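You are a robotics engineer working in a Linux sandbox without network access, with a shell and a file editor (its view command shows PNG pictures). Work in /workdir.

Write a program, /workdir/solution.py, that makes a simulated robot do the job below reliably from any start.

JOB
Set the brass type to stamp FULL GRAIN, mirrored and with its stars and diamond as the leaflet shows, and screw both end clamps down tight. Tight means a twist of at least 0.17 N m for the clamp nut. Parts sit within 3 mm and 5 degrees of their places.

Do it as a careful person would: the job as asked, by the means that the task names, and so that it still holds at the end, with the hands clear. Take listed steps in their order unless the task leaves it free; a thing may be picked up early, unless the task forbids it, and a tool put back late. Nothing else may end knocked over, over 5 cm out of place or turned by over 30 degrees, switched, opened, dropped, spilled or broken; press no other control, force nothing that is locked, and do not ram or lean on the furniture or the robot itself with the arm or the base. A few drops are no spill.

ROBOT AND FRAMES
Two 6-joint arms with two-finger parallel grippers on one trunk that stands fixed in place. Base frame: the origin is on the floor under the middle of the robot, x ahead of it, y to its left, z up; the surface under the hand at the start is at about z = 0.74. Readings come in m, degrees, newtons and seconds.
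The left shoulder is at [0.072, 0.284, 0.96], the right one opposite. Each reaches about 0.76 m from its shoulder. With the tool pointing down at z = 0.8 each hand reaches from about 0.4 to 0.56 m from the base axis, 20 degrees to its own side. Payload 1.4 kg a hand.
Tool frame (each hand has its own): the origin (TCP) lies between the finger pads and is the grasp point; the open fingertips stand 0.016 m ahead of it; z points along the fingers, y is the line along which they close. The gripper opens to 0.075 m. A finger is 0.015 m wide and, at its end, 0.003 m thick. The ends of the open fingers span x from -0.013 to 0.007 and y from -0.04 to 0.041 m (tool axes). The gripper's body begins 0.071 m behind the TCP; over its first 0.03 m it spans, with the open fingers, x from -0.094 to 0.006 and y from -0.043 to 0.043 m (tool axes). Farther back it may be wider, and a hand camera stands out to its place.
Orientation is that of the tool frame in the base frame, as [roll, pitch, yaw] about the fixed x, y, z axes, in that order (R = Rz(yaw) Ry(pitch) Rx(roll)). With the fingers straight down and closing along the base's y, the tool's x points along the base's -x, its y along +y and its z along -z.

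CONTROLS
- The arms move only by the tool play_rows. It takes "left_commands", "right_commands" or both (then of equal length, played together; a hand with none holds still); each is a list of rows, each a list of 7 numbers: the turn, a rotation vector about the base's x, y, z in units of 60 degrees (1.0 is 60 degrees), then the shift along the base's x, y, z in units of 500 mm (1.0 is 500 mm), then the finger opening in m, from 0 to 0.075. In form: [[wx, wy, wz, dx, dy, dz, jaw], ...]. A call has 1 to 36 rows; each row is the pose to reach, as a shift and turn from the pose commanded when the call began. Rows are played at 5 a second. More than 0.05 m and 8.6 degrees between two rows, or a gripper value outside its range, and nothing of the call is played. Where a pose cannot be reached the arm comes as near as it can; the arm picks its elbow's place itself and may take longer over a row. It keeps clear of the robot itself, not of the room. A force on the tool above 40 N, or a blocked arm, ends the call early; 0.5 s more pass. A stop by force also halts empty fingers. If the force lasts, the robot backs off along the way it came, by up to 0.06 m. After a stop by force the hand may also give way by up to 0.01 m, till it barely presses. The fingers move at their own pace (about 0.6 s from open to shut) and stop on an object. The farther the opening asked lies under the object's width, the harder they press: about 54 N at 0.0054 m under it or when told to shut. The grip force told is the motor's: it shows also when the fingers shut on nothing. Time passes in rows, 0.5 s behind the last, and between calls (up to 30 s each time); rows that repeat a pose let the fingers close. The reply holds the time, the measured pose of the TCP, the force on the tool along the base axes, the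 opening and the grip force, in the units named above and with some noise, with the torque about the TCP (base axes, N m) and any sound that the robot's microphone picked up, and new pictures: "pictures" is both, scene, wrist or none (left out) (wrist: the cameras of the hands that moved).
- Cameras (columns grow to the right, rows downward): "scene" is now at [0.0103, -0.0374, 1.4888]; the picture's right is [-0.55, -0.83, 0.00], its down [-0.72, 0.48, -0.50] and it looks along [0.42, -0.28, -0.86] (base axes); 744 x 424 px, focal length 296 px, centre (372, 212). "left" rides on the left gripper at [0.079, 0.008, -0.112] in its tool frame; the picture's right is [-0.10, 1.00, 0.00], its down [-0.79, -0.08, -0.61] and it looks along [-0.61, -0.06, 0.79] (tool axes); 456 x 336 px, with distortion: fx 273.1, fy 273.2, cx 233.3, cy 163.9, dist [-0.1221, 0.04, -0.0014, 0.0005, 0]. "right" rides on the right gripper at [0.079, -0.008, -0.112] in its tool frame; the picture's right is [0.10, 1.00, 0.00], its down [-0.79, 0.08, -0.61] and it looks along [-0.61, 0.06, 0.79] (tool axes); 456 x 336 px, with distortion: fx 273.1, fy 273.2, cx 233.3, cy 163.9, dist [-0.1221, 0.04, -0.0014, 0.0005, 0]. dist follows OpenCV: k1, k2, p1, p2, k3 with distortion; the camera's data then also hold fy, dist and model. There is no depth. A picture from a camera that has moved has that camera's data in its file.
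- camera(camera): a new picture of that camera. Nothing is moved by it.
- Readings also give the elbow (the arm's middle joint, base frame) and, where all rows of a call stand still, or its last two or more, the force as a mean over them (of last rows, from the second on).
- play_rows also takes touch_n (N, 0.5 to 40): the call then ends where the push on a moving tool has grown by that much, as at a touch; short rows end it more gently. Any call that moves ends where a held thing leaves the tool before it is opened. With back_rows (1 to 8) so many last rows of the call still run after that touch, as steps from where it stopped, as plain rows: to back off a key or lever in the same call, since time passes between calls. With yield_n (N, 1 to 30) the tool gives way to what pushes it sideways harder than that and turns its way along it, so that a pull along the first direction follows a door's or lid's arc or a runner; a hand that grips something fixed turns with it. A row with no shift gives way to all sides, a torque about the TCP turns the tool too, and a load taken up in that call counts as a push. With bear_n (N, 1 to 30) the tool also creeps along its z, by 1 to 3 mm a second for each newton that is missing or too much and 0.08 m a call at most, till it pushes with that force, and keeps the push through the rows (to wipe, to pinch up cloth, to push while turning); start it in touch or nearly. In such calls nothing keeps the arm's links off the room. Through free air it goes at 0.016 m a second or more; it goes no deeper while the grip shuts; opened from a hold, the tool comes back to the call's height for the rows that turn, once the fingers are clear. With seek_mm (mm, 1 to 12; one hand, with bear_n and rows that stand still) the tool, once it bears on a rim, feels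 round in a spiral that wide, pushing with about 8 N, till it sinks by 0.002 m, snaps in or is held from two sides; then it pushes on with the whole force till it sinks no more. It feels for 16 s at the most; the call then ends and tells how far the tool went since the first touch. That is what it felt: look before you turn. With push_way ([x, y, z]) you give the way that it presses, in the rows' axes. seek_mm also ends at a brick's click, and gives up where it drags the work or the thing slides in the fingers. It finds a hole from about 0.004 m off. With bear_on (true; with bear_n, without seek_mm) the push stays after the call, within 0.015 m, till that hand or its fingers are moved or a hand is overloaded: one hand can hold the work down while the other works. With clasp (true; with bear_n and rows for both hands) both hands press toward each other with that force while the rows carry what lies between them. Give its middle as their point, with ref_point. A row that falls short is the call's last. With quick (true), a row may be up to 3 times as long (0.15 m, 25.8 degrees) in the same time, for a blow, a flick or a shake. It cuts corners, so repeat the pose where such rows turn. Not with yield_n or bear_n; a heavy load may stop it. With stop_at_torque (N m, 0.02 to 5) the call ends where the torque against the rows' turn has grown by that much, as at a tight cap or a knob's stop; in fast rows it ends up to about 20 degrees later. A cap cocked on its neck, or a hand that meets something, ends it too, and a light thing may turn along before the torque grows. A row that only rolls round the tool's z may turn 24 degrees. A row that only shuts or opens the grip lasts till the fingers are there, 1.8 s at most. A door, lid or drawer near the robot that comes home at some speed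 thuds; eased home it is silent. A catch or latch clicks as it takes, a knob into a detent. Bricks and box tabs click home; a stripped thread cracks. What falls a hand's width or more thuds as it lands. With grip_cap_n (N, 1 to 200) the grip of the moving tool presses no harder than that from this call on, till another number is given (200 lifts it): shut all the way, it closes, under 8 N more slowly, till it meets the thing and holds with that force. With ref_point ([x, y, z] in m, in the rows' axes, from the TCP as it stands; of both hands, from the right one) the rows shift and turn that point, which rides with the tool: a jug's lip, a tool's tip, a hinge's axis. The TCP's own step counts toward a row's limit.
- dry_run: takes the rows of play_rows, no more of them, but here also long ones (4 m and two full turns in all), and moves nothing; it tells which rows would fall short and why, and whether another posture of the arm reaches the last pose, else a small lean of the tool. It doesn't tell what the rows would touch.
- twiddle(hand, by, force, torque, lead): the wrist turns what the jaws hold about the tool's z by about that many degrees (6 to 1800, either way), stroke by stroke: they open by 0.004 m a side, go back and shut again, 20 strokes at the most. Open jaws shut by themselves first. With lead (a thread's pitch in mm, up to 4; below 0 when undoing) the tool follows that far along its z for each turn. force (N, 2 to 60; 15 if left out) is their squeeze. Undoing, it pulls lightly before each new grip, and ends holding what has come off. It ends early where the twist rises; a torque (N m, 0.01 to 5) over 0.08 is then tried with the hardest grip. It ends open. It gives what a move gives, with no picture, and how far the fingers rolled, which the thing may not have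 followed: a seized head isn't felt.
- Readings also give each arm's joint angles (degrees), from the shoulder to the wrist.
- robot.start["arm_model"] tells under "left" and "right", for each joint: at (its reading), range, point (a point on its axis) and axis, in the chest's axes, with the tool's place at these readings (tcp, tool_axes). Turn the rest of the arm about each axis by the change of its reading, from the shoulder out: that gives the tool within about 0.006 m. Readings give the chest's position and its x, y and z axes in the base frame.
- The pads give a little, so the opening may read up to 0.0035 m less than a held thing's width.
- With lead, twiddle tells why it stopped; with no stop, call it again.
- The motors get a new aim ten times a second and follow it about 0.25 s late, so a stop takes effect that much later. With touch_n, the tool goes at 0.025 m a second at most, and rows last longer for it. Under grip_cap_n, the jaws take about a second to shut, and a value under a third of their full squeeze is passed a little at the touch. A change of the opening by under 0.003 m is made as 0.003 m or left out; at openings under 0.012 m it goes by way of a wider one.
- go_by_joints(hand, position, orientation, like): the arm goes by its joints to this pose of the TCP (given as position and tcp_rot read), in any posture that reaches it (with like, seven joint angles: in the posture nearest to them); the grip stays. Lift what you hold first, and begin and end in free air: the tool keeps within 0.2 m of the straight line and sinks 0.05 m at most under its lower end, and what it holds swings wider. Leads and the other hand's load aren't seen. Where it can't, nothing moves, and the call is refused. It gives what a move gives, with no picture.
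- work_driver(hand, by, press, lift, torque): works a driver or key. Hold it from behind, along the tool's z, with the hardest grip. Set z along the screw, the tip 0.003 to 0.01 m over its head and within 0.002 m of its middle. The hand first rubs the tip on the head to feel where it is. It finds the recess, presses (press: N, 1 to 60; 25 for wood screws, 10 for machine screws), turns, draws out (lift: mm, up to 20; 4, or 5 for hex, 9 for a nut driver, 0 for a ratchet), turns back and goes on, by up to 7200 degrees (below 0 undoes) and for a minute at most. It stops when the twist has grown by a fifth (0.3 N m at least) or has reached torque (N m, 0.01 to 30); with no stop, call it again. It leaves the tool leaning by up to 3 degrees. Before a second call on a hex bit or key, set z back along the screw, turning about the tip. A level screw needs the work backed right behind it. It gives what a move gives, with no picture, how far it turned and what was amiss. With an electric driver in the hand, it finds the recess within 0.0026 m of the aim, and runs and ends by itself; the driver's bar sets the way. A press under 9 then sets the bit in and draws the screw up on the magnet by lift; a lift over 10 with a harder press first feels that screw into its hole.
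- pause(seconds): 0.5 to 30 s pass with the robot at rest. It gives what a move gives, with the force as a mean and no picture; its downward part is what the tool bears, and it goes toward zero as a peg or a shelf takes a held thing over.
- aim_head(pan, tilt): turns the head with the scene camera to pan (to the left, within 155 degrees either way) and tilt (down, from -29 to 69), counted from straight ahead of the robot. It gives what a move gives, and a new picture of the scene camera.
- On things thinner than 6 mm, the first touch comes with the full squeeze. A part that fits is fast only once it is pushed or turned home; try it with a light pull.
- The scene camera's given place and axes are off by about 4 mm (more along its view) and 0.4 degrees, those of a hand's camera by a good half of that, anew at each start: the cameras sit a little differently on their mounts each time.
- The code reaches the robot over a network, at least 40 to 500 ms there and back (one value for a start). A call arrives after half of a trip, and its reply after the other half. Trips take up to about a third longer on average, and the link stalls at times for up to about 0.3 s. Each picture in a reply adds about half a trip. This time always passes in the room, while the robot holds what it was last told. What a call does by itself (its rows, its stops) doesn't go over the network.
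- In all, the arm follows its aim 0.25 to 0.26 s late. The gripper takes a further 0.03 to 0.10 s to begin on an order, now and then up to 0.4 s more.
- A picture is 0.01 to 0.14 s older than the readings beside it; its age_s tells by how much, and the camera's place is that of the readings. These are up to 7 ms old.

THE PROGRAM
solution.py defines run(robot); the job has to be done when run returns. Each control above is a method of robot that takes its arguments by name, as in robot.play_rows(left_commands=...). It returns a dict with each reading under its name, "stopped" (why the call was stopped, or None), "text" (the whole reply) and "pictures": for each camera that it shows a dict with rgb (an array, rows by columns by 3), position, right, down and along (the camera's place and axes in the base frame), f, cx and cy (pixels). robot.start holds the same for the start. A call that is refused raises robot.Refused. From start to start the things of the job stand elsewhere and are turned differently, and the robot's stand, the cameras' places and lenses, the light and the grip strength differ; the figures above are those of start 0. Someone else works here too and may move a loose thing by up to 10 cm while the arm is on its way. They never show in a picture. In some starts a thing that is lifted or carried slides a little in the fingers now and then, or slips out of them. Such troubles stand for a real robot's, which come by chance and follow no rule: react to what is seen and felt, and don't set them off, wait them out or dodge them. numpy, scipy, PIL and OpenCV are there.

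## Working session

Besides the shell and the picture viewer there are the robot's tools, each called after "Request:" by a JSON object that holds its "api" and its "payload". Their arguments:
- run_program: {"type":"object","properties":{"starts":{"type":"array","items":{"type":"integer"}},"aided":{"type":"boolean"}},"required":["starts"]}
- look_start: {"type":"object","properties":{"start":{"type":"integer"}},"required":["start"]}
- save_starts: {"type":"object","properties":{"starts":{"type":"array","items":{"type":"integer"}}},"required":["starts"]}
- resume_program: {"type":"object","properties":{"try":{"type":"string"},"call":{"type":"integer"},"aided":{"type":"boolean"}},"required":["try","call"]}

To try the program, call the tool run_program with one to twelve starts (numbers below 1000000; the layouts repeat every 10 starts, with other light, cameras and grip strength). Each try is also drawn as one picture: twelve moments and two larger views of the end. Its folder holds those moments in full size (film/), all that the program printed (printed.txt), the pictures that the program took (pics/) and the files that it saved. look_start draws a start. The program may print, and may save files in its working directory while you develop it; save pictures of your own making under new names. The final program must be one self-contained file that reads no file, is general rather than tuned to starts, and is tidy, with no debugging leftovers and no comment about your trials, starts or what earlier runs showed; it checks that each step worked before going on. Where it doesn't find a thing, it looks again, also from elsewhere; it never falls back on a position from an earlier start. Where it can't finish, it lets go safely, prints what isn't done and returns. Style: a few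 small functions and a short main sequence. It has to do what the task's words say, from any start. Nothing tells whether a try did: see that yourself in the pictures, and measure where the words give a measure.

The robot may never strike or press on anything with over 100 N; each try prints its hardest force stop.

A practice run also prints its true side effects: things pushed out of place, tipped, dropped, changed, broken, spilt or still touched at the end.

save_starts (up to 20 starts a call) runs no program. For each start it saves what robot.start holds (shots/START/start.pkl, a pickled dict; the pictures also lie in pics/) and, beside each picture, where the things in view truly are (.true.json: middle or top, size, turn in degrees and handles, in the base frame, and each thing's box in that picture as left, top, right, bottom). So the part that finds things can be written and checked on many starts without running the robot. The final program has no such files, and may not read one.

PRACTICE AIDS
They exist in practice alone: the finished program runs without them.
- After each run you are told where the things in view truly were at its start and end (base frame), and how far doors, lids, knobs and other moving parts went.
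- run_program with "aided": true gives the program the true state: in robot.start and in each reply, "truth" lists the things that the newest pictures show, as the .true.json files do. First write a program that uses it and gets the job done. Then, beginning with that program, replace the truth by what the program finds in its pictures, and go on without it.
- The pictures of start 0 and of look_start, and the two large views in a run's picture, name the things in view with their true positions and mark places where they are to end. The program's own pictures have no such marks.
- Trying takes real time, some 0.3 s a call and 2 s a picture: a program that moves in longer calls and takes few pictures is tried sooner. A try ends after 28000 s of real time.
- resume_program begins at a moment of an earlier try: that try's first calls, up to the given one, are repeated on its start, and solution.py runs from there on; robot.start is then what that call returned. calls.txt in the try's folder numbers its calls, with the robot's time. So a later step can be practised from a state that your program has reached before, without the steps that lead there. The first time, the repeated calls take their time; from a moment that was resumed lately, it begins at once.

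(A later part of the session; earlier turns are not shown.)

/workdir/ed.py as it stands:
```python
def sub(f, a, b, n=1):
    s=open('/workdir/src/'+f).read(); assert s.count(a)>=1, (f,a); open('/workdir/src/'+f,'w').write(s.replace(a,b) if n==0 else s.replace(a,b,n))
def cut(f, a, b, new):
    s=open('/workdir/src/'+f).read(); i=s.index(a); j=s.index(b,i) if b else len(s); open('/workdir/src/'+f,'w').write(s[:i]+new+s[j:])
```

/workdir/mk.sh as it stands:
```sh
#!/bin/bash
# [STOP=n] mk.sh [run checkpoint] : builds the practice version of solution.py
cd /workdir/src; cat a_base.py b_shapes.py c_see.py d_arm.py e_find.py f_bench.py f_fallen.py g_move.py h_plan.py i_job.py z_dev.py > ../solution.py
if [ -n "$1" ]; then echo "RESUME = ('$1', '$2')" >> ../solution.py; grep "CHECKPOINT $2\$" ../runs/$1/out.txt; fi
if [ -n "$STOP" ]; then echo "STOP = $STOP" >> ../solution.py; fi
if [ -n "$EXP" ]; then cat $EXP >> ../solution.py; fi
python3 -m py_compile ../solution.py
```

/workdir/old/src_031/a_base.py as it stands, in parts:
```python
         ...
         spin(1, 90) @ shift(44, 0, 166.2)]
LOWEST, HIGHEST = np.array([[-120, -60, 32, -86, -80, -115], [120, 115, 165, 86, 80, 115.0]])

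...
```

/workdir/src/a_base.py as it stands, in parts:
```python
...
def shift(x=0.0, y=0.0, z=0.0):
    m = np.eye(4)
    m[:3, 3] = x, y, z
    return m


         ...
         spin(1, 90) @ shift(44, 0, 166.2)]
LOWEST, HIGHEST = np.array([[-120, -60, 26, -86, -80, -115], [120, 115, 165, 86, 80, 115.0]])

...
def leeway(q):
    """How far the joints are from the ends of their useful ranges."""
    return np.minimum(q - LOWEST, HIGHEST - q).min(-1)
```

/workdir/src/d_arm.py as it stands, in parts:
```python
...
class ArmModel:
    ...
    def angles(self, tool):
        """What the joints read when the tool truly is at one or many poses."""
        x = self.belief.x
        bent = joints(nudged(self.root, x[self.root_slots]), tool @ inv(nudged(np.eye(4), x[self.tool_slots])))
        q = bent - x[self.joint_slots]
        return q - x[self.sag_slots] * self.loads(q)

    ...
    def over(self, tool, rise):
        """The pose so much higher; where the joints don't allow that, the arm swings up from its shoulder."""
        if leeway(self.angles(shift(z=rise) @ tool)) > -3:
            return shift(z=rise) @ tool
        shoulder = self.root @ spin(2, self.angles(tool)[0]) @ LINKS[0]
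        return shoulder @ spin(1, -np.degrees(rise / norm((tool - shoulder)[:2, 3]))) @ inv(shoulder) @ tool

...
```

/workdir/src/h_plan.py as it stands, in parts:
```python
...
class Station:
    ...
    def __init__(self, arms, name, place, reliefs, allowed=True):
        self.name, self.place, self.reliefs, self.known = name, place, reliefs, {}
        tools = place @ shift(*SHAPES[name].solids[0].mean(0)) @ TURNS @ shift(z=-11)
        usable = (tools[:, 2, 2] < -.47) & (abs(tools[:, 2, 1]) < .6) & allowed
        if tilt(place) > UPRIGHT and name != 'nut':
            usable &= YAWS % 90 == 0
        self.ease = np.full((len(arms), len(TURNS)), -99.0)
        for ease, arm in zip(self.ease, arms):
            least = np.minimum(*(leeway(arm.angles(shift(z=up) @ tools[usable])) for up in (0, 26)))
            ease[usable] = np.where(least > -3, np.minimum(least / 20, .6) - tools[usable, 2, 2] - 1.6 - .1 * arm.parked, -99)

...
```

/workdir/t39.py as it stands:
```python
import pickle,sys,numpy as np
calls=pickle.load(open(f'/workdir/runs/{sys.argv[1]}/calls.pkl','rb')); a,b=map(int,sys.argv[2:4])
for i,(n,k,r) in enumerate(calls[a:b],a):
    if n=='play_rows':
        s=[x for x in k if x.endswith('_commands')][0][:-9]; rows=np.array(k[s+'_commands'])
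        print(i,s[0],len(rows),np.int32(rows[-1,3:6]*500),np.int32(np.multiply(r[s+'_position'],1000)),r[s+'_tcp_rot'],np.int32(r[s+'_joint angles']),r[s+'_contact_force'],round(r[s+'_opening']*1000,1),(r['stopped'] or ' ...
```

View /workdir/v/a.png

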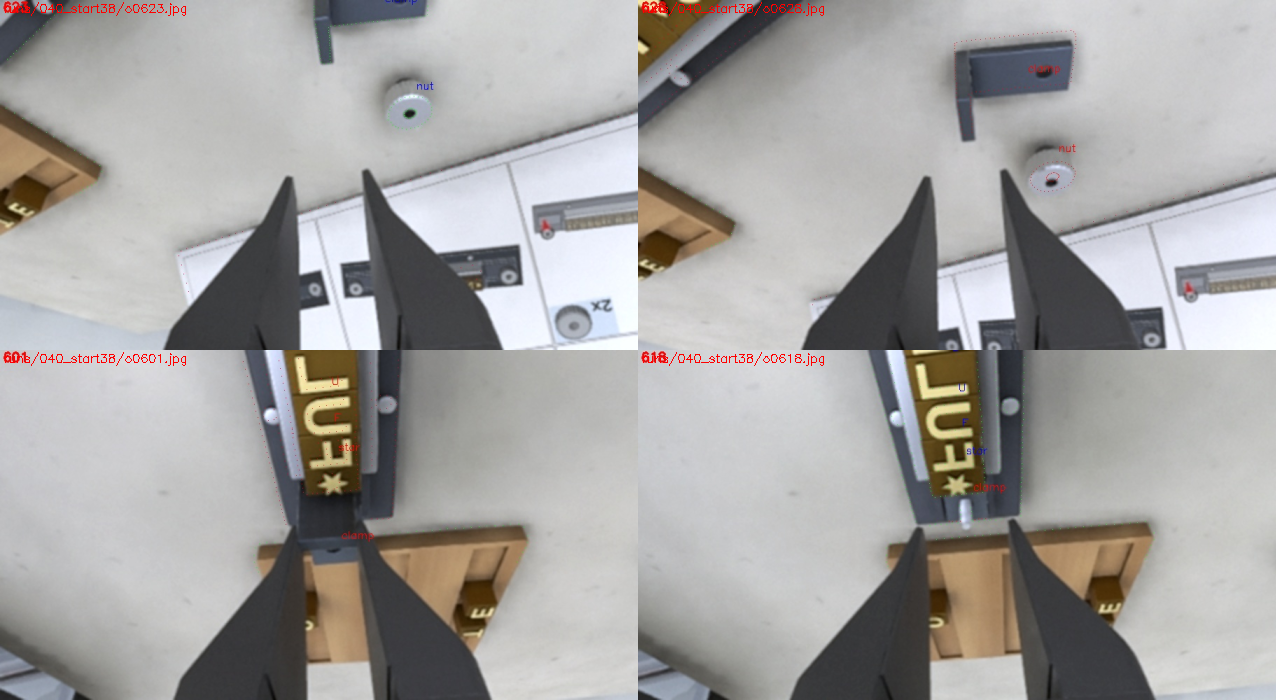

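```bash
cd /workdir && python3 - <<'E'
from ed import *
sub('a_base.py',"[-120, -60, 26, ","[-120, -60, 32, ")
sub('h_plan.py',"np.where(least > -3, np.minimum(least / 20, .6)","np.where(least > -6, np.minimum(least / 20, np.minimum(least / 4, .6))")
sub('d_arm.py',"if leeway(self.angles(shift(z=rise) @ tool)) > -3:","if leeway(self.angles(shift(z=rise) @ tool)) > 0:")
E
./mk.sh; awk -F'[][]' '$2>=262 && $2<=440' runs/040_start35/out.txt | grep -v 'look [a-z]* [0-9.]*s *\(holder\)\? *$' | grep -v 'CHECKPOINT t\|slide\|in hand' | cut -c1-150 | head -100
```

```text
[262] look right 2.4s holder? L?(1.8,2.2,-0.0,y-0,t0/0) F?(2.6,1.2,0.8,y0,t2/0) U?(2.1,1.9,0.0,y0,t1/0) L*(2.6,1.9,0.2,y-0,t0/0) R?(-3.4,-2.5,-0.5,y1,
[262] align [ 2.13 -1.22 -0.9  -0.2  -0.08 -0.02]
[264] look right 1.4s holder L*(1.6,1.9,-0.6,y-0,t1/1) diamond?(-5.1,-11.8,-0.5,y-2,t0/0)
[264] align [ 0.    0.96  2.2   0.87  0.51 -0.12]
[265] down [ 3.63 -0.86 -1.82  0.09 -0.09 -0.14] [3.9, 3.1, 7.1]
[273] look right 0.9s holder diamond?(-5.0,-11.8,-0.5,y-2,t0/0)
[273] placed True [-3.34  0.54  0.1  -0.21 -0.3   0.22]
[273] CHECKPOINT 5
[273] TROUBLE no hand can move the diamond
[276] TROUBLE no hand can move the diamond
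[279] look right 1.1s holder +diamond(1.8,1.3,-0.5,y-0,t0/0)
[279] TROUBLE no hand can move the diamond
[284] look right 1.0s holder +diamond(1.8,-0.1,-0.5,y-1,t0/0)
[284] PLAN diamond right merit -0.34 width 20 tilt 8 8 [ 5.7   0.   27.61] final
[292] grip error [-0.07  0.18  1.25 -0.12  0.04 -0.09] opening 18.599999999999998 20 0
[294] look right 0.6s holder diamond*(2.1,0.6,-0.0,y-0,t0/0)
[297] look right 3.3s holder? L?(1.8,0.1,0.0,y-1,t0/0) U?(2.1,0.3,0.1,y0,t1/0) L?(2.5,0.2,0.1,y0,t1/0) R?(1.1,1.0,-0.4,y-0,t0/0) G?(1.6,0.7,-0.2,y-0,t
[299] look right 3.7s holder? L?(1.8,0.1,0.0,y-1,t0/0) U?(2.1,0.3,0.1,y0,t1/0) L?(2.5,0.2,0.1,y0,t1/0) R?(1.1,1.0,-0.4,y-0,t0/0) diamond*(7.2,3.9,1.1,
[299] align [ 1.14 -1.38 13.01  1.21  1.16 -0.14]
[301] look right 2.0s holder? L?(1.8,0.1,0.0,y-1,t0/0) F?(2.6,-0.3,0.4,y-0,t2/0) U?(2.1,0.3,0.1,y0,t1/0) L?(2.5,0.2,0.1,y0,t1/0) R?(1.1,1.0,-0.4,y-0,t
[301] align [ 3.69 -4.98  8.53  0.48  0.36  0.07]
[303] look right 3.9s holder L?(1.8,0.1,0.0,y-1,t0/0) F?(2.6,-0.2,0.4,y-0,t2/0) L?(2.5,0.2,0.1,y0,t1/0) G?(7.3,4.8,-0.5,y0,t0/0) diamond*(2.2,-2.3,-11
[303] align [ 6.59 -5.73 -1.88 -0.65 -0.37  0.09]
[305] look right 2.4s holder? L?(1.8,0.1,0.0,y-1,t0/0) F?(2.6,-0.2,0.4,y-0,t2/0) U?(2.1,0.3,0.1,y0,t1/0) L?(2.5,0.2,0.1,y0,t1/0) R?(1.1,1.0,-0.4,y-0,t
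[305] align [ 3.05 -3.03  7.85  0.52  0.68  0.09]
[307] look right 2.2s holder? L?(1.8,0.1,0.0,y-1,t0/0) F?(2.6,-0.3,0.4,y-0,t2/0) U?(2.1,0.3,0.1,y0,t1/0) L?(2.5,0.2,0.1,y0,t1/0) R?(1.1,1.0,-0.4,y-0,t
[307] align [ 2.87 -2.88  2.64  0.39  0.59  0.09]
[309] look right 2.2s holder? L?(1.8,0.1,0.0,y-1,t0/0) F?(2.6,-0.3,0.4,y-0,t2/0) U?(2.1,0.3,0.1,y0,t1/0) L?(2.5,0.2,0.1,y0,t1/0) diamond*(7.2,4.1,2.5,
[309] align [ 5.17 -5.62 -0.56 -0.22 -0.01  0.03]
[311] look right 2.2s holder? L?(1.8,0.1,0.0,y-1,t0/0) F?(2.6,-0.3,0.4,y-0,t2/0) U?(2.1,0.3,0.1,y0,t1/0) L?(2.5,0.2,0.1,y0,t1/0) diamond*(6.7,3.8,1.1,
[311] align [ 6.53 -7.25 -0.01 -0.53 -0.36  0.04]
[313] look right 2.8s holder? L?(1.7,0.1,0.0,y-1,t0/0) F?(2.6,-0.3,0.4,y-0,t2/0) U?(2.0,0.3,0.1,y0,t1/0) L?(2.5,0.2,0.2,y0,t1/0) G?(8.4,5.2,-0.4,y0,t0
[313] align [ 10.33 -10.5   -0.78  -1.32  -1.28  -0.14]
[315] look right 2.3s holder? L?(1.7,0.1,0.0,y-1,t0/0) F?(2.6,-0.3,0.4,y-0,t2/0) U?(2.1,0.2,0.1,y0,t1/0) L?(2.5,0.2,0.2,y0,t1/0) R?(1.1,1.0,-0.4,y-0,t
[315] align [ 4.89 -5.09  3.11 -0.1  -0.12 -0.05]
[317] look right 3.8s holder? L?(1.7,0.1,0.0,y-1,t0/0) F?(2.6,-0.3,0.4,y-0,t2/0) U?(2.0,0.2,0.1,y0,t1/0) L?(2.5,0.2,0.2,y0,t1/0) R?(1.1,1.0,-0.4,y-0,t
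[317] align [ 3.12 -0.34  0.54  1.17  0.15  0.12]
[319] down [ 1.93 -2.33 31.97  0.67  0.53 -0.08] [-1.7, -1.5, 0.7]
[320] look right 2.9s holder? L?(1.7,0.1,0.0,y-1,t0/0) F?(2.6,-0.3,0.4,y-0,t2/0) U?(2.0,0.2,0.1,y0,t1/0) L?(2.4,0.2,0.2,y0,t1/0) R?(1.1,1.0,-0.4,y-0,t
[322] look right 2.0s holder? L?(1.7,0.0,0.0,y-1,t0/0) F?(2.6,-0.3,0.4,y-0,t2/0) U?(2.0,0.2,0.1,y0,t1/0) L?(2.4,0.2,0.2,y0,t1/0) diamond*(7.1,3.7,2.4,
[322] align [ 6.66 -8.87 -3.64 -0.28 -0.17 -0.02]
[324] look right 2.4s holder? L?(1.7,0.0,0.0,y-1,t0/0) F?(2.6,-0.3,0.4,y-0,t2/0) U?(2.0,0.2,0.1,y0,t1/0) L?(2.4,0.2,0.2,y0,t1/0) diamond*(7.4,3.7,1.3,
[324] align [ 4.59 -6.44  0.26  0.33  0.37  0.04]
[326] look right 2.1s holder? L?(1.7,0.0,0.0,y-1,t0/0) F?(2.6,-0.3,0.4,y-0,t2/0) U?(2.0,0.2,0.1,y0,t1/0) L?(2.4,0.1,0.2,y0,t1/0) diamond*(7.5,3.6,2.4,
[326] align [ 4.68 -6.35  0.29  0.37  0.42  0.06]
[328] look right 2.1s holder? L?(1.7,0.0,0.0,y-1,t0/0) F?(2.6,-0.3,0.4,y-0,t2/0) U?(2.0,0.2,0.1,y0,t1/0) L?(2.4,0.1,0.2,y0,t1/0) diamond*(7.2,3.3,2.1,
[328] align [ 7.08 -8.78 -3.99 -0.31 -0.19 -0.07]
[330] look right 2.2s holder? L?(1.7,0.0,0.0,y-1,t0/0) F?(2.6,-0.3,0.4,y-0,t2/0) U?(2.0,0.2,0.1,y0,t1/0) L?(2.4,0.1,0.2,y0,t1/0) diamond*(7.2,3.2,2.1,
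[330] align [ 7.16 -8.8  -3.98 -0.3  -0.19 -0.12]
[332] look right 1.8s holder? L?(1.7,0.0,0.0,y-1,t0/0) F?(2.6,-0.3,0.4,y-0,t2/0) U?(2.0,0.2,0.1,y0,t1/0) L?(2.4,0.1,0.2,y0,t1/0) R?(1.1,1.0,-0.4,y-0,t
[332] align [ 4.93 -5.84  0.63  0.46  0.53 -0.08]
[334] look right 2.0s holder? L?(1.7,0.0,0.0,y-1,t0/0) F?(2.6,-0.3,0.4,y-0,t2/0) U?(2.0,0.2,0.1,y0,t1/0) L?(2.4,0.1,0.2,y0,t1/0) R?(1.1,1.0,-0.4,y-0,t
[334] align [ 5.   -5.96  0.52  0.48  0.55 -0.06]
[336] look right 1.9s holder? L?(1.7,0.0,0.0,y-1,t0/0) F?(2.6,-0.3,0.4,y-0,t2/0) U?(2.0,0.2,0.1,y0,t1/0) L?(2.4,0.1,0.2,y0,t1/0) diamond*(6.8,4.0,2.3,
[336] align [ 5.24 -5.99  0.25  0.41  0.58 -0.02]
[338] look right 1.7s holder? L?(1.7,0.0,0.0,y-1,t0/0) F?(2.6,-0.3,0.4,y-0,t2/0) U?(2.0,0.2,0.1,y0,t1/0) L?(2.4,0.1,0.2,y0,t1/0) diamond*(6.9,3.8,2.0,
[338] align [ 5.41 -5.9  -0.06  0.4   0.49 -0.04]
[340] look right 1.8s holder? L?(1.7,0.0,0.0,y-1,t0/0) F?(2.6,-0.3,0.4,y-0,t2/0) U?(2.0,0.2,0.1,y0,t1/0) L?(2.4,0.1,0.2,y0,t1/0) R?(1.1,1.0,-0.4,y-0,t
[340] align [ 4.59 -4.79 -1.17  0.6   0.67 -0.06]
[342] down [ 6.15 -5.27 23.58  0.09  0.18 -0.08] [2.3, 2.0, 4.5]
[343] look right 2.3s holder G?(7.3,4.8,-0.4,y0,t0/0) diamond*(2.3,0.6,-0.3,y-0,t0/0) nut?(5.6,6.3,-0.1,y-6,t0/0)
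[345] look right 1.3s holder G?(7.2,4.7,-0.4,y0,t0/0) diamond*(2.6,1.0,-0.2,y-0,t1/1) nut?(5.6,6.3,-0.1,y-6,t0/0)
[345] align [ 11.94 -14.53  -2.34   0.46   0.54  -0.1 ]
[347] look right 2.2s holder? L?(1.8,0.1,0.1,y-0,t0/0) F?(2.7,-0.1,0.5,y-0,t2/0) U?(2.1,0.3,0.2,y0,t1/0) L?(2.5,0.1,0.2,y0,t0/0) G?(6.5,4.1,-0.4,y0,t0
[347] align [ 10.98 -13.19  -3.5    0.34   0.57  -0.28]
[349] look right 1.3s holder? L?(1.9,0.1,0.1,y-0,t0/0) F?(2.7,-0.1,0.5,y-0,t2/0) U?(2.1,0.3,0.2,y0,t1/0) L?(2.5,0.1,0.2,y0,t0/0) diamond*(4.8,2.4,1.3,
[349] align [ 12.69 -14.46  -4.83  -0.     0.14  -0.27]
[351] look right 1.7s holder? L?(1.9,0.1,0.1,y-0,t0/0) F?(2.7,-0.1,0.5,y-0,t2/0) U?(2.1,0.3,0.2,y0,t1/0) L?(2.5,0.1,0.2,y0,t0/0) diamond*(5.8,2.8,1.4,
[351] align [ 10.2  -11.39  -1.74   0.64   0.77  -0.2 ]
[353] look right 2.0s holder? L?(1.9,0.1,0.1,y-0,t0/0) F?(2.7,-0.1,0.5,y-0,t2/0) U?(2.2,0.3,0.2,y0,t1/0) L?(2.5,0.1,0.2,y0,t0/0) diamond*(5.7,2.6,1.3,
[353] align [ 10.34 -11.43  -1.81   0.63   0.77  -0.2 ]
[355] look right 1.8s holder? L?(1.9,0.1,0.1,y-0,t0/0) F?(2.7,-0.1,0.5,y-0,t2/0) U?(2.2,0.3,0.2,y0,t1/0) L?(2.5,0.1,0.2,y0,t0/0) diamond*(5.8,3.4,1.1,
[355] align [ 10.54 -11.42  -2.     0.53   0.78  -0.19]
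[357] look right 1.9s holder? L?(1.9,0.1,0.1,y-0,t0/0) F?(2.7,-0.1,0.5,y-0,t2/0) U?(2.2,0.3,0.2,y0,t1/0) L?(2.5,0.1,0.2,y0,t0/0) diamond*(5.9,3.4,1.1,
[357] align [ 10.56 -11.24  -2.07   0.59   0.68  -0.01]
[359] look right 1.3s holder? L?(1.9,0.1,0.1,y-0,t0/0) F?(2.7,-0.1,0.5,y-0,t2/0) U?(2.2,0.3,0.2,y0,t1/0) L?(2.5,0.1,0.2,y0,t0/0) diamond*(5.9,3.3,2.0,
[359] align [ 10.7  -11.25  -2.18   0.58   0.69  -0.02]
[361] look right 1.7s holder? L?(1.9,0.1,0.1,y-0,t0/0) F?(2.7,-0.1,0.5,y-0,t2/0) U?(2.2,0.3,0.2,y0,t1/0) L?(2.5,0.1,0.2,y0,t0/0) diamond*(6.0,3.1,1.7,
[361] align [ 10.86 -11.25  -2.42   0.47   0.69  -0.  ]
[363] look right 2.0s holder? L?(1.9,0.1,0.1,y-0,t0/0) F?(2.7,-0.1,0.5,y-0,t2/0) U?(2.2,0.3,0.2,y0,t1/0) L?(2.5,0.1,0.2,y0,t0/0) diamond*(5.9,3.0,1.4,
[363] align [ 10.98 -11.34  -2.71   0.46   0.69  -0.01]
[365] down [ 7.16 -6.38 22.66  0.07  0.09  0.05] [-3.7, -3.2, 1.6]
[366] look right 2.2s holder G?(5.6,3.8,-0.4,y-0,t0/0) diamond*(2.3,0.5,-0.7,y0,t0/1) nut?(4.4,5.3,-0.2,y-6,t0/0)
[368] look right 0.7s holder? L?(1.9,0.1,0.2,y-0,t0/0) F?(2.7,-0.1,0.5,y-0,t2/0) U?(2.2,0.3,0.3,y0,t1/0) L?(2.5,0.1,0.2,y0,t0/0) diamond*(5.0,3.1,0.9,
[368] align [ 17.41 -17.53  -1.29   0.44   0.39  -0.07]
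[370] look right 0.8s holder? L?(1.9,0.1,0.2,y-0,t0/0) F?(2.7,-0.1,0.5,y-0,t2/0) U?(2.2,0.3,0.3,y0,t1/0) L?(2.5,0.1,0.2,y0,t0/0) diamond*(5.7,2.9,0.9,
[370] align [ 16.61 -16.83  -2.28   0.6    0.44  -0.06]
[372] look right 0.9s holder? L?(1.9,0.2,0.2,y-0,t0/0) F?(2.7,-0.1,0.5,y-0,t2/0) U?(2.2,0.3,0.3,y0,t1/0) L?(2.5,0.1,0.2,y0,t0/0) diamond*(5.7,2.8,0.9,
[372] align [ 16.65 -16.8   -2.29   0.6    0.53  -0.09]
[374] look right 0.8s holder? L?(1.9,0.2,0.2,y-0,t0/0) F?(2.7,-0.1,0.5,y-0,t2/0) U?(2.2,0.3,0.3,y0,t1/0) L?(2.5,0.1,0.2,y0,t0/0) diamond*(5.7,2.8,1.8,
[374] align [ 16.73 -16.79  -2.35   0.59   0.52  -0.1 ]
[376] look right 0.9s holder? L?(1.9,0.1,0.2,y-0,t0/0) F?(2.7,-0.1,0.5,y-0,t2/0) U?(2.2,0.3,0.3,y0,t1/0) L?(2.5,0.1,0.2,y0,t0/0) diamond*(5.7,2.7,1.8,
[376] align [ 16.77 -16.79  -2.34   0.58   0.51  -0.11]
[378] look right 0.7s holder? L?(1.9,0.1,0.2,y-0,t0/0) F?(2.7,-0.1,0.5,y-0,t2/0) U?(2.2,0.3,0.3,y0,t1/0) L?(2.5,0.1,0.2,y0,t0/0) diamond*(5.8,2.7,1.7,
[378] align [ 16.79 -16.77  -2.44   0.58   0.51  -0.13]
[380] look right 1.5s holder? L?(1.9,0.2,0.2,y-0,t0/0) F?(2.7,-0.1,0.5,y-0,t2/0) U?(2.2,0.3,0.3,y0,t1/0) L?(2.5,0.1,0.2,y0,t0/0) diamond*(5.8,2.7,1.8,
[380] align [ 16.84 -16.73  -3.38   0.46   0.39  -0.13]
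[382] look right 1.5s holder? L?(1.9,0.2,0.2,y-0,t0/0) F?(2.7,-0.1,0.5,y-0,t2/0) U?(2.2,0.3,0.3,y0,t1/0) L?(2.5,0.1,0.2,y0,t0/0) diamond*(5.1,2.8,1.6,
[382] align [ 17.71 -17.46  -4.53   0.24   0.2   -0.18]
[384] look right 1.2s holder? L?(1.9,0.2,0.2,y-0,t0/0) F?(2.7,-0.1,0.5,y-0,t2/0) U?(2.2,0.3,0.3,y0,t1/0) L?(2.5,0.1,0.2,y0,t0/0) diamond*(5.1,2.9,1.6,
```

```bash
cd /workdir && python3 t39.py 040_start35 255 335 | cut -c1-130; grep PLAN runs/040_start35/out.txt | head -12 | cut -c1-100
```

```text
255 r 14 [0 0 0] [467  27 837] [-180.0, 11.7, -93.3] [ 39  71   0  24  76  81 -46] [-3.1, -2.9, -0.5] 18.8 
257 r 14 [ 0 -1  0] [470  27 836] [179.9, 11.7, -93.3] [ 39  73   0  19  79  81 -46] [-0.1, 0.8, -0.2] 18.8 
259 r 14 [-1 -1  0] [465  23 835] [178.9, 10.8, -93.6] [ 39  71   0  23  78  81 -46] [2.2, 0.6, 0.8] 18.8 
261 r 14 [2 1 2] [469  25 837] [179.5, 11.5, -93.7] [ 39  72   0  20  79  81 -46] [-0.3, -0.6, -0.4] 18.8 
263 r 14 [0 1 0] [471  27 840] [-179.8, 12.0, -93.5] [ 39  73   0  19  79  81 -46] [-1.4, -1.1, 0.0] 18.8 
265 r 36 [0 0 0] [465  23 805] [179.4, 11.3, -93.7] [ 39  68   0  36  67  81 -46] [3.9, 3.1, 7.1] 18.8 
266 r 3 [ 0 -1  0] [466  22 805] [179.5, 11.4, -93.8] [ 39  68   0  37  67  81 -46] [-0.5, 1.1, 3.7] 18.8 
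267 r 2 [ 0 -1  0] [466  21 806] [179.5, 11.5, -93.8] [ 39  67   0  37  66  81 -46] [-1.4, 0.4, 3.1] 18.8 
268 r 2 [ 0 -1  0] [466  21 806] [179.5, 11.7, -93.9] [ 39  67   0  38  66  81 -46] [3.5, 2.9, 5.7] 18.8 
269 r 2 [0 0 0] [466  21 806] [179.5, 11.9, -93.9] [ 38  67   0  39  65  80 -46] [3.4, 4.9, 4.4] 18.8 
270 r 2 [0 0 0] [466  20 806] [179.5, 12.0, -93.9] [ 38  66   0  39  65  80 -46] [3.3, 4.2, 2.6] 18.8 
271 r 2 [0 0 0] [467  19 805] [179.5, 11.7, -93.8] [ 38  66   0  39  65  81 -46] [2.0, 1.8, 0.7] 29.9 
272 r 4 [ 0  0 29] [469  19 837] [-179.9, 12.1, -93.8] [ 38  66   0  33  72  81 -47] [-5.1, -3.3, -0.6] 29.9 
274 r 2 [0 0 0] [468  18 835] [180.0, 11.8, -93.8] [ 38  66   0  33  71  81 -47] [-3.4, -2.3, -0.7] 40.9 
275 r 4 [ 5  4 30] [473  21 864] [-177.7, 13.9, -93.1] [ 38  63   0  32  72  81 -47] [4.5, 3.4, -0.1] 40.9 
277 r 2 [0 0 0] [474  22 866] [-177.6, 14.0, -93.1] [ 38  64   0  31  73  81 -47] [-2.4, -2.6, -1.1] 51.9 
278 r 4 [ 4  2 30] [477  24 892] [-175.3, 16.0, -92.5] [ 38  60   0  32  72  81 -47] [5.0, 2.7, -0.1] 51.9 
280 r 2 [0 0 0] [476  24 892] [-175.1, 16.0, -92.5] [ 38  59   0  34  71  81 -47] [3.9, 3.2, 0.7] 62.9 
281 r 4 [ 2  1 30] [481  27 925] [-172.2, 18.4, -91.6] [ 38  57   0  30  73  81 -47] [-1.9, -1.9, -1.1] 62.9 
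283 r 7 [-109  -15  -89] [370  11 835] [-179.1, -9.0, -63.8] [ 53  50   0  67  65  98 -62] [0.1, -0.8, -0.6] 62.9 
285 r 10 [ 16  -7 -15] [387   3 819] [178.1, 9.6, -129.7] [42 46  0 75 48 86 -7] [0.4, 0.8, -1.3] 30.7 
287 r 16 [ -1   1 -22] [387   4 798] [177.7, 10.7, -130.5] [42 47  0 79 43 86 -7] [-0.2, 1.6, 0.1] 30.7 
288 r 14 [ 0  0 -1] [387   4 796] [177.5, 10.5, -130.2] [42 47  0 78 43 86 -7] [0.8, 0.5, -0.3] 30.7 
290 r 17 [  0   0 -26] [386   4 770] [177.7, 10.4, -130.0] [42 50  0 80 39 86 -7] [-0.7, -0.5, -0.7] 30.7 
292 r 2 [0 0 0] [386   4 770] [177.7, 10.4, -130.0] [42 50  0 80 39 86 -7] [0.5, -0.4, 0.8] 18.6 
293 r 3 [ 0  0 24] [386   4 793] [177.7, 10.4, -130.0] [42 47  0 79 43 86 -7] [1.6, 3.4, -1.4] 18.6 
295 r 1 [ 0  0 38] [387   2 831] [177.7, 10.2, -129.7] [42 44  0 75 49 86 -8] [0.0, 1.0, -1.6] 18.6 
296 r 6 [72 29 14] [463  35 849] [-179.4, 11.9, -93.3] [ 40  73   0  17  80  81 -45] [-2.0, -1.4, 0.5] 18.6 
298 r 15 [  0  -1 -11] [464  36 848] [-179.2, 12.1, -93.2] [ 40  72   0  19  79  81 -45] [-1.8, -0.8, -0.3] 18.6 
300 r 15 [ -1  -1 -12] [460  34 843] [180.0, 11.2, -93.1] [ 40  72   0  20  79  81 -45] [-2.6, -1.5, -0.9] 18.6 
302 r 15 [ 1  0 -8] [459  32 832] [179.0, 10.4, -93.4] [ 40  75   0  16  81  81 -45] [-1.8, -1.5, -3.7] 18.6 
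304 r 14 [1 2 0] [462  34 842] [-179.9, 11.5, -93.2] [ 40  74   0  17  80  81 -45] [-0.8, -1.0, 1.0] 18.6 
306 r 14 [ 0  0 -7] [463  35 837] [180.0, 11.4, -93.2] [ 40  74   0  17  80  81 -45] [1.2, 0.9, -1.6] 18.6 
308 r 14 [-1  0 -3] [460  34 834] [179.4, 10.8, -93.3] [ 40  75   0  16  81  81 -45] [1.6, 1.0, -3.3] 18.6 
310 r 14 [0 0 0] [458  33 835] [179.1, 10.4, -93.3] [ 40  75   0  16  81  81 -45] [0.6, 1.1, -3.2] 18.6 
312 r 15 [ 2  1 -1] [454  29 833] [178.1, 9.4, -93.5] [ 40  76   0  14  83  81 -45] [0.8, 0.5, -1.5] 18.6 
314 r 15 [5 5 0] [459  33 837] [179.3, 10.6, -93.3] [ 40  76   0  14  82  81 -45] [1.0, 1.0, -1.0] 18.6 
316 r 14 [ 0  0 -3] [463  35 835] [-179.4, 11.0, -92.9] [ 40  72   0  21  77  82 -45] [-2.4, -2.2, -0.4] 18.6 
318 r 14 [-1  0  0] [459  34 831] [178.9, 10.7, -93.3] [ 40  76   0  14  82  81 -45] [0.6, -0.5, -2.2] 18.6 
319 r 36 [0 0 0] [462  36 838] [-179.9, 11.4, -93.2] [ 40  73   0  18  79  81 -45] [-1.7, -1.5, 0.7] 18.6 
321 r 1 [ 0  0 -4] [460  33 831] [179.3, 10.7, -93.3] [ 40  73   0  20  79  81 -45] [2.9, 1.6, -2.2] 18.6 
323 r 15 [2 0 1] [461  35 834] [179.7, 11.1, -93.2] [ 40  73   0  19  79  81 -45] [-2.2, -2.0, -0.6] 18.6 
325 r 14 [ 0 -1 -1] [461  35 834] [179.7, 11.1, -93.2] [ 40  73   0  19  79  81 -45] [-1.8, -0.8, 0.3] 18.6 
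327 r 14 [ 0 -1 -1] [459  32 830] [179.1, 10.5, -93.4] [ 40  73   0  20  78  81 -45] [2.4, 2.6, -0.6] 18.6 
329 r 15 [2 0 2] [459  32 830] [179.1, 10.5, -93.4] [ 40  73   0  21  78  81 -45] [1.1, 1.2, -0.3] 18.6 
331 r 15 [2 0 2] [462  34 834] [179.8, 11.2, -93.3] [ 40  73   0  19  79  81 -45] [-0.4, -1.7, 0.3] 18.6 
333 r 14 [ 0 -1 -2] [462  34 834] [179.8, 11.2, -93.3] [ 40  73   0  19  79  81 -45] [-0.1, 0.5, 1.0] 18.6 
[36] PLAN star right merit 0.15 width 12 tilt 44 44 [ 0.    1.12 27.64] [   0.   -125.     -0.02   -
[59] PLAN star right merit 1.03 width 20 tilt 0 0 [ 1.    0.   28.15] final
[82] PLAN F right merit 1.04 width 20 tilt 20 20 [-0.6   0.   21.07] [   0.   -125.     -0.22    0.0
[107] PLAN F right merit 0.97 width 20 tilt 0 0 [-4.    0.   28.15] final
[136] PLAN U right merit 1.10 width 20 tilt 4 4 [ 3.69  0.   20.42] [   0.   -125.     -0.41    0.03
[156] PLAN U right merit 0.91 width 20 tilt 4 4 [-2.66  0.   29.88] final
[183] PLAN L right merit 0.79 width 20 tilt 8 8 [-3.51  0.   28.81] final
[212] PLAN L right merit 1.10 width 13 tilt 0 0 [-0.   -6.   20.65] [  -0.   -125.     -0.57   -0.05
[232] PLAN L right merit 0.68 width 20 tilt 8 8 [-4.5   0.   28.95] final
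[284] PLAN diamond right merit -0.34 width 20 tilt 8 8 [ 5.7   0.   27.61] final
[401] PLAN diamond right merit 0.08 width 20 tilt 12 12 [ 4.19  0.   29.43] final
[434] PLAN G right merit 0.57 width 20 tilt 24 24 [-0.19  0.   29.89] final
```

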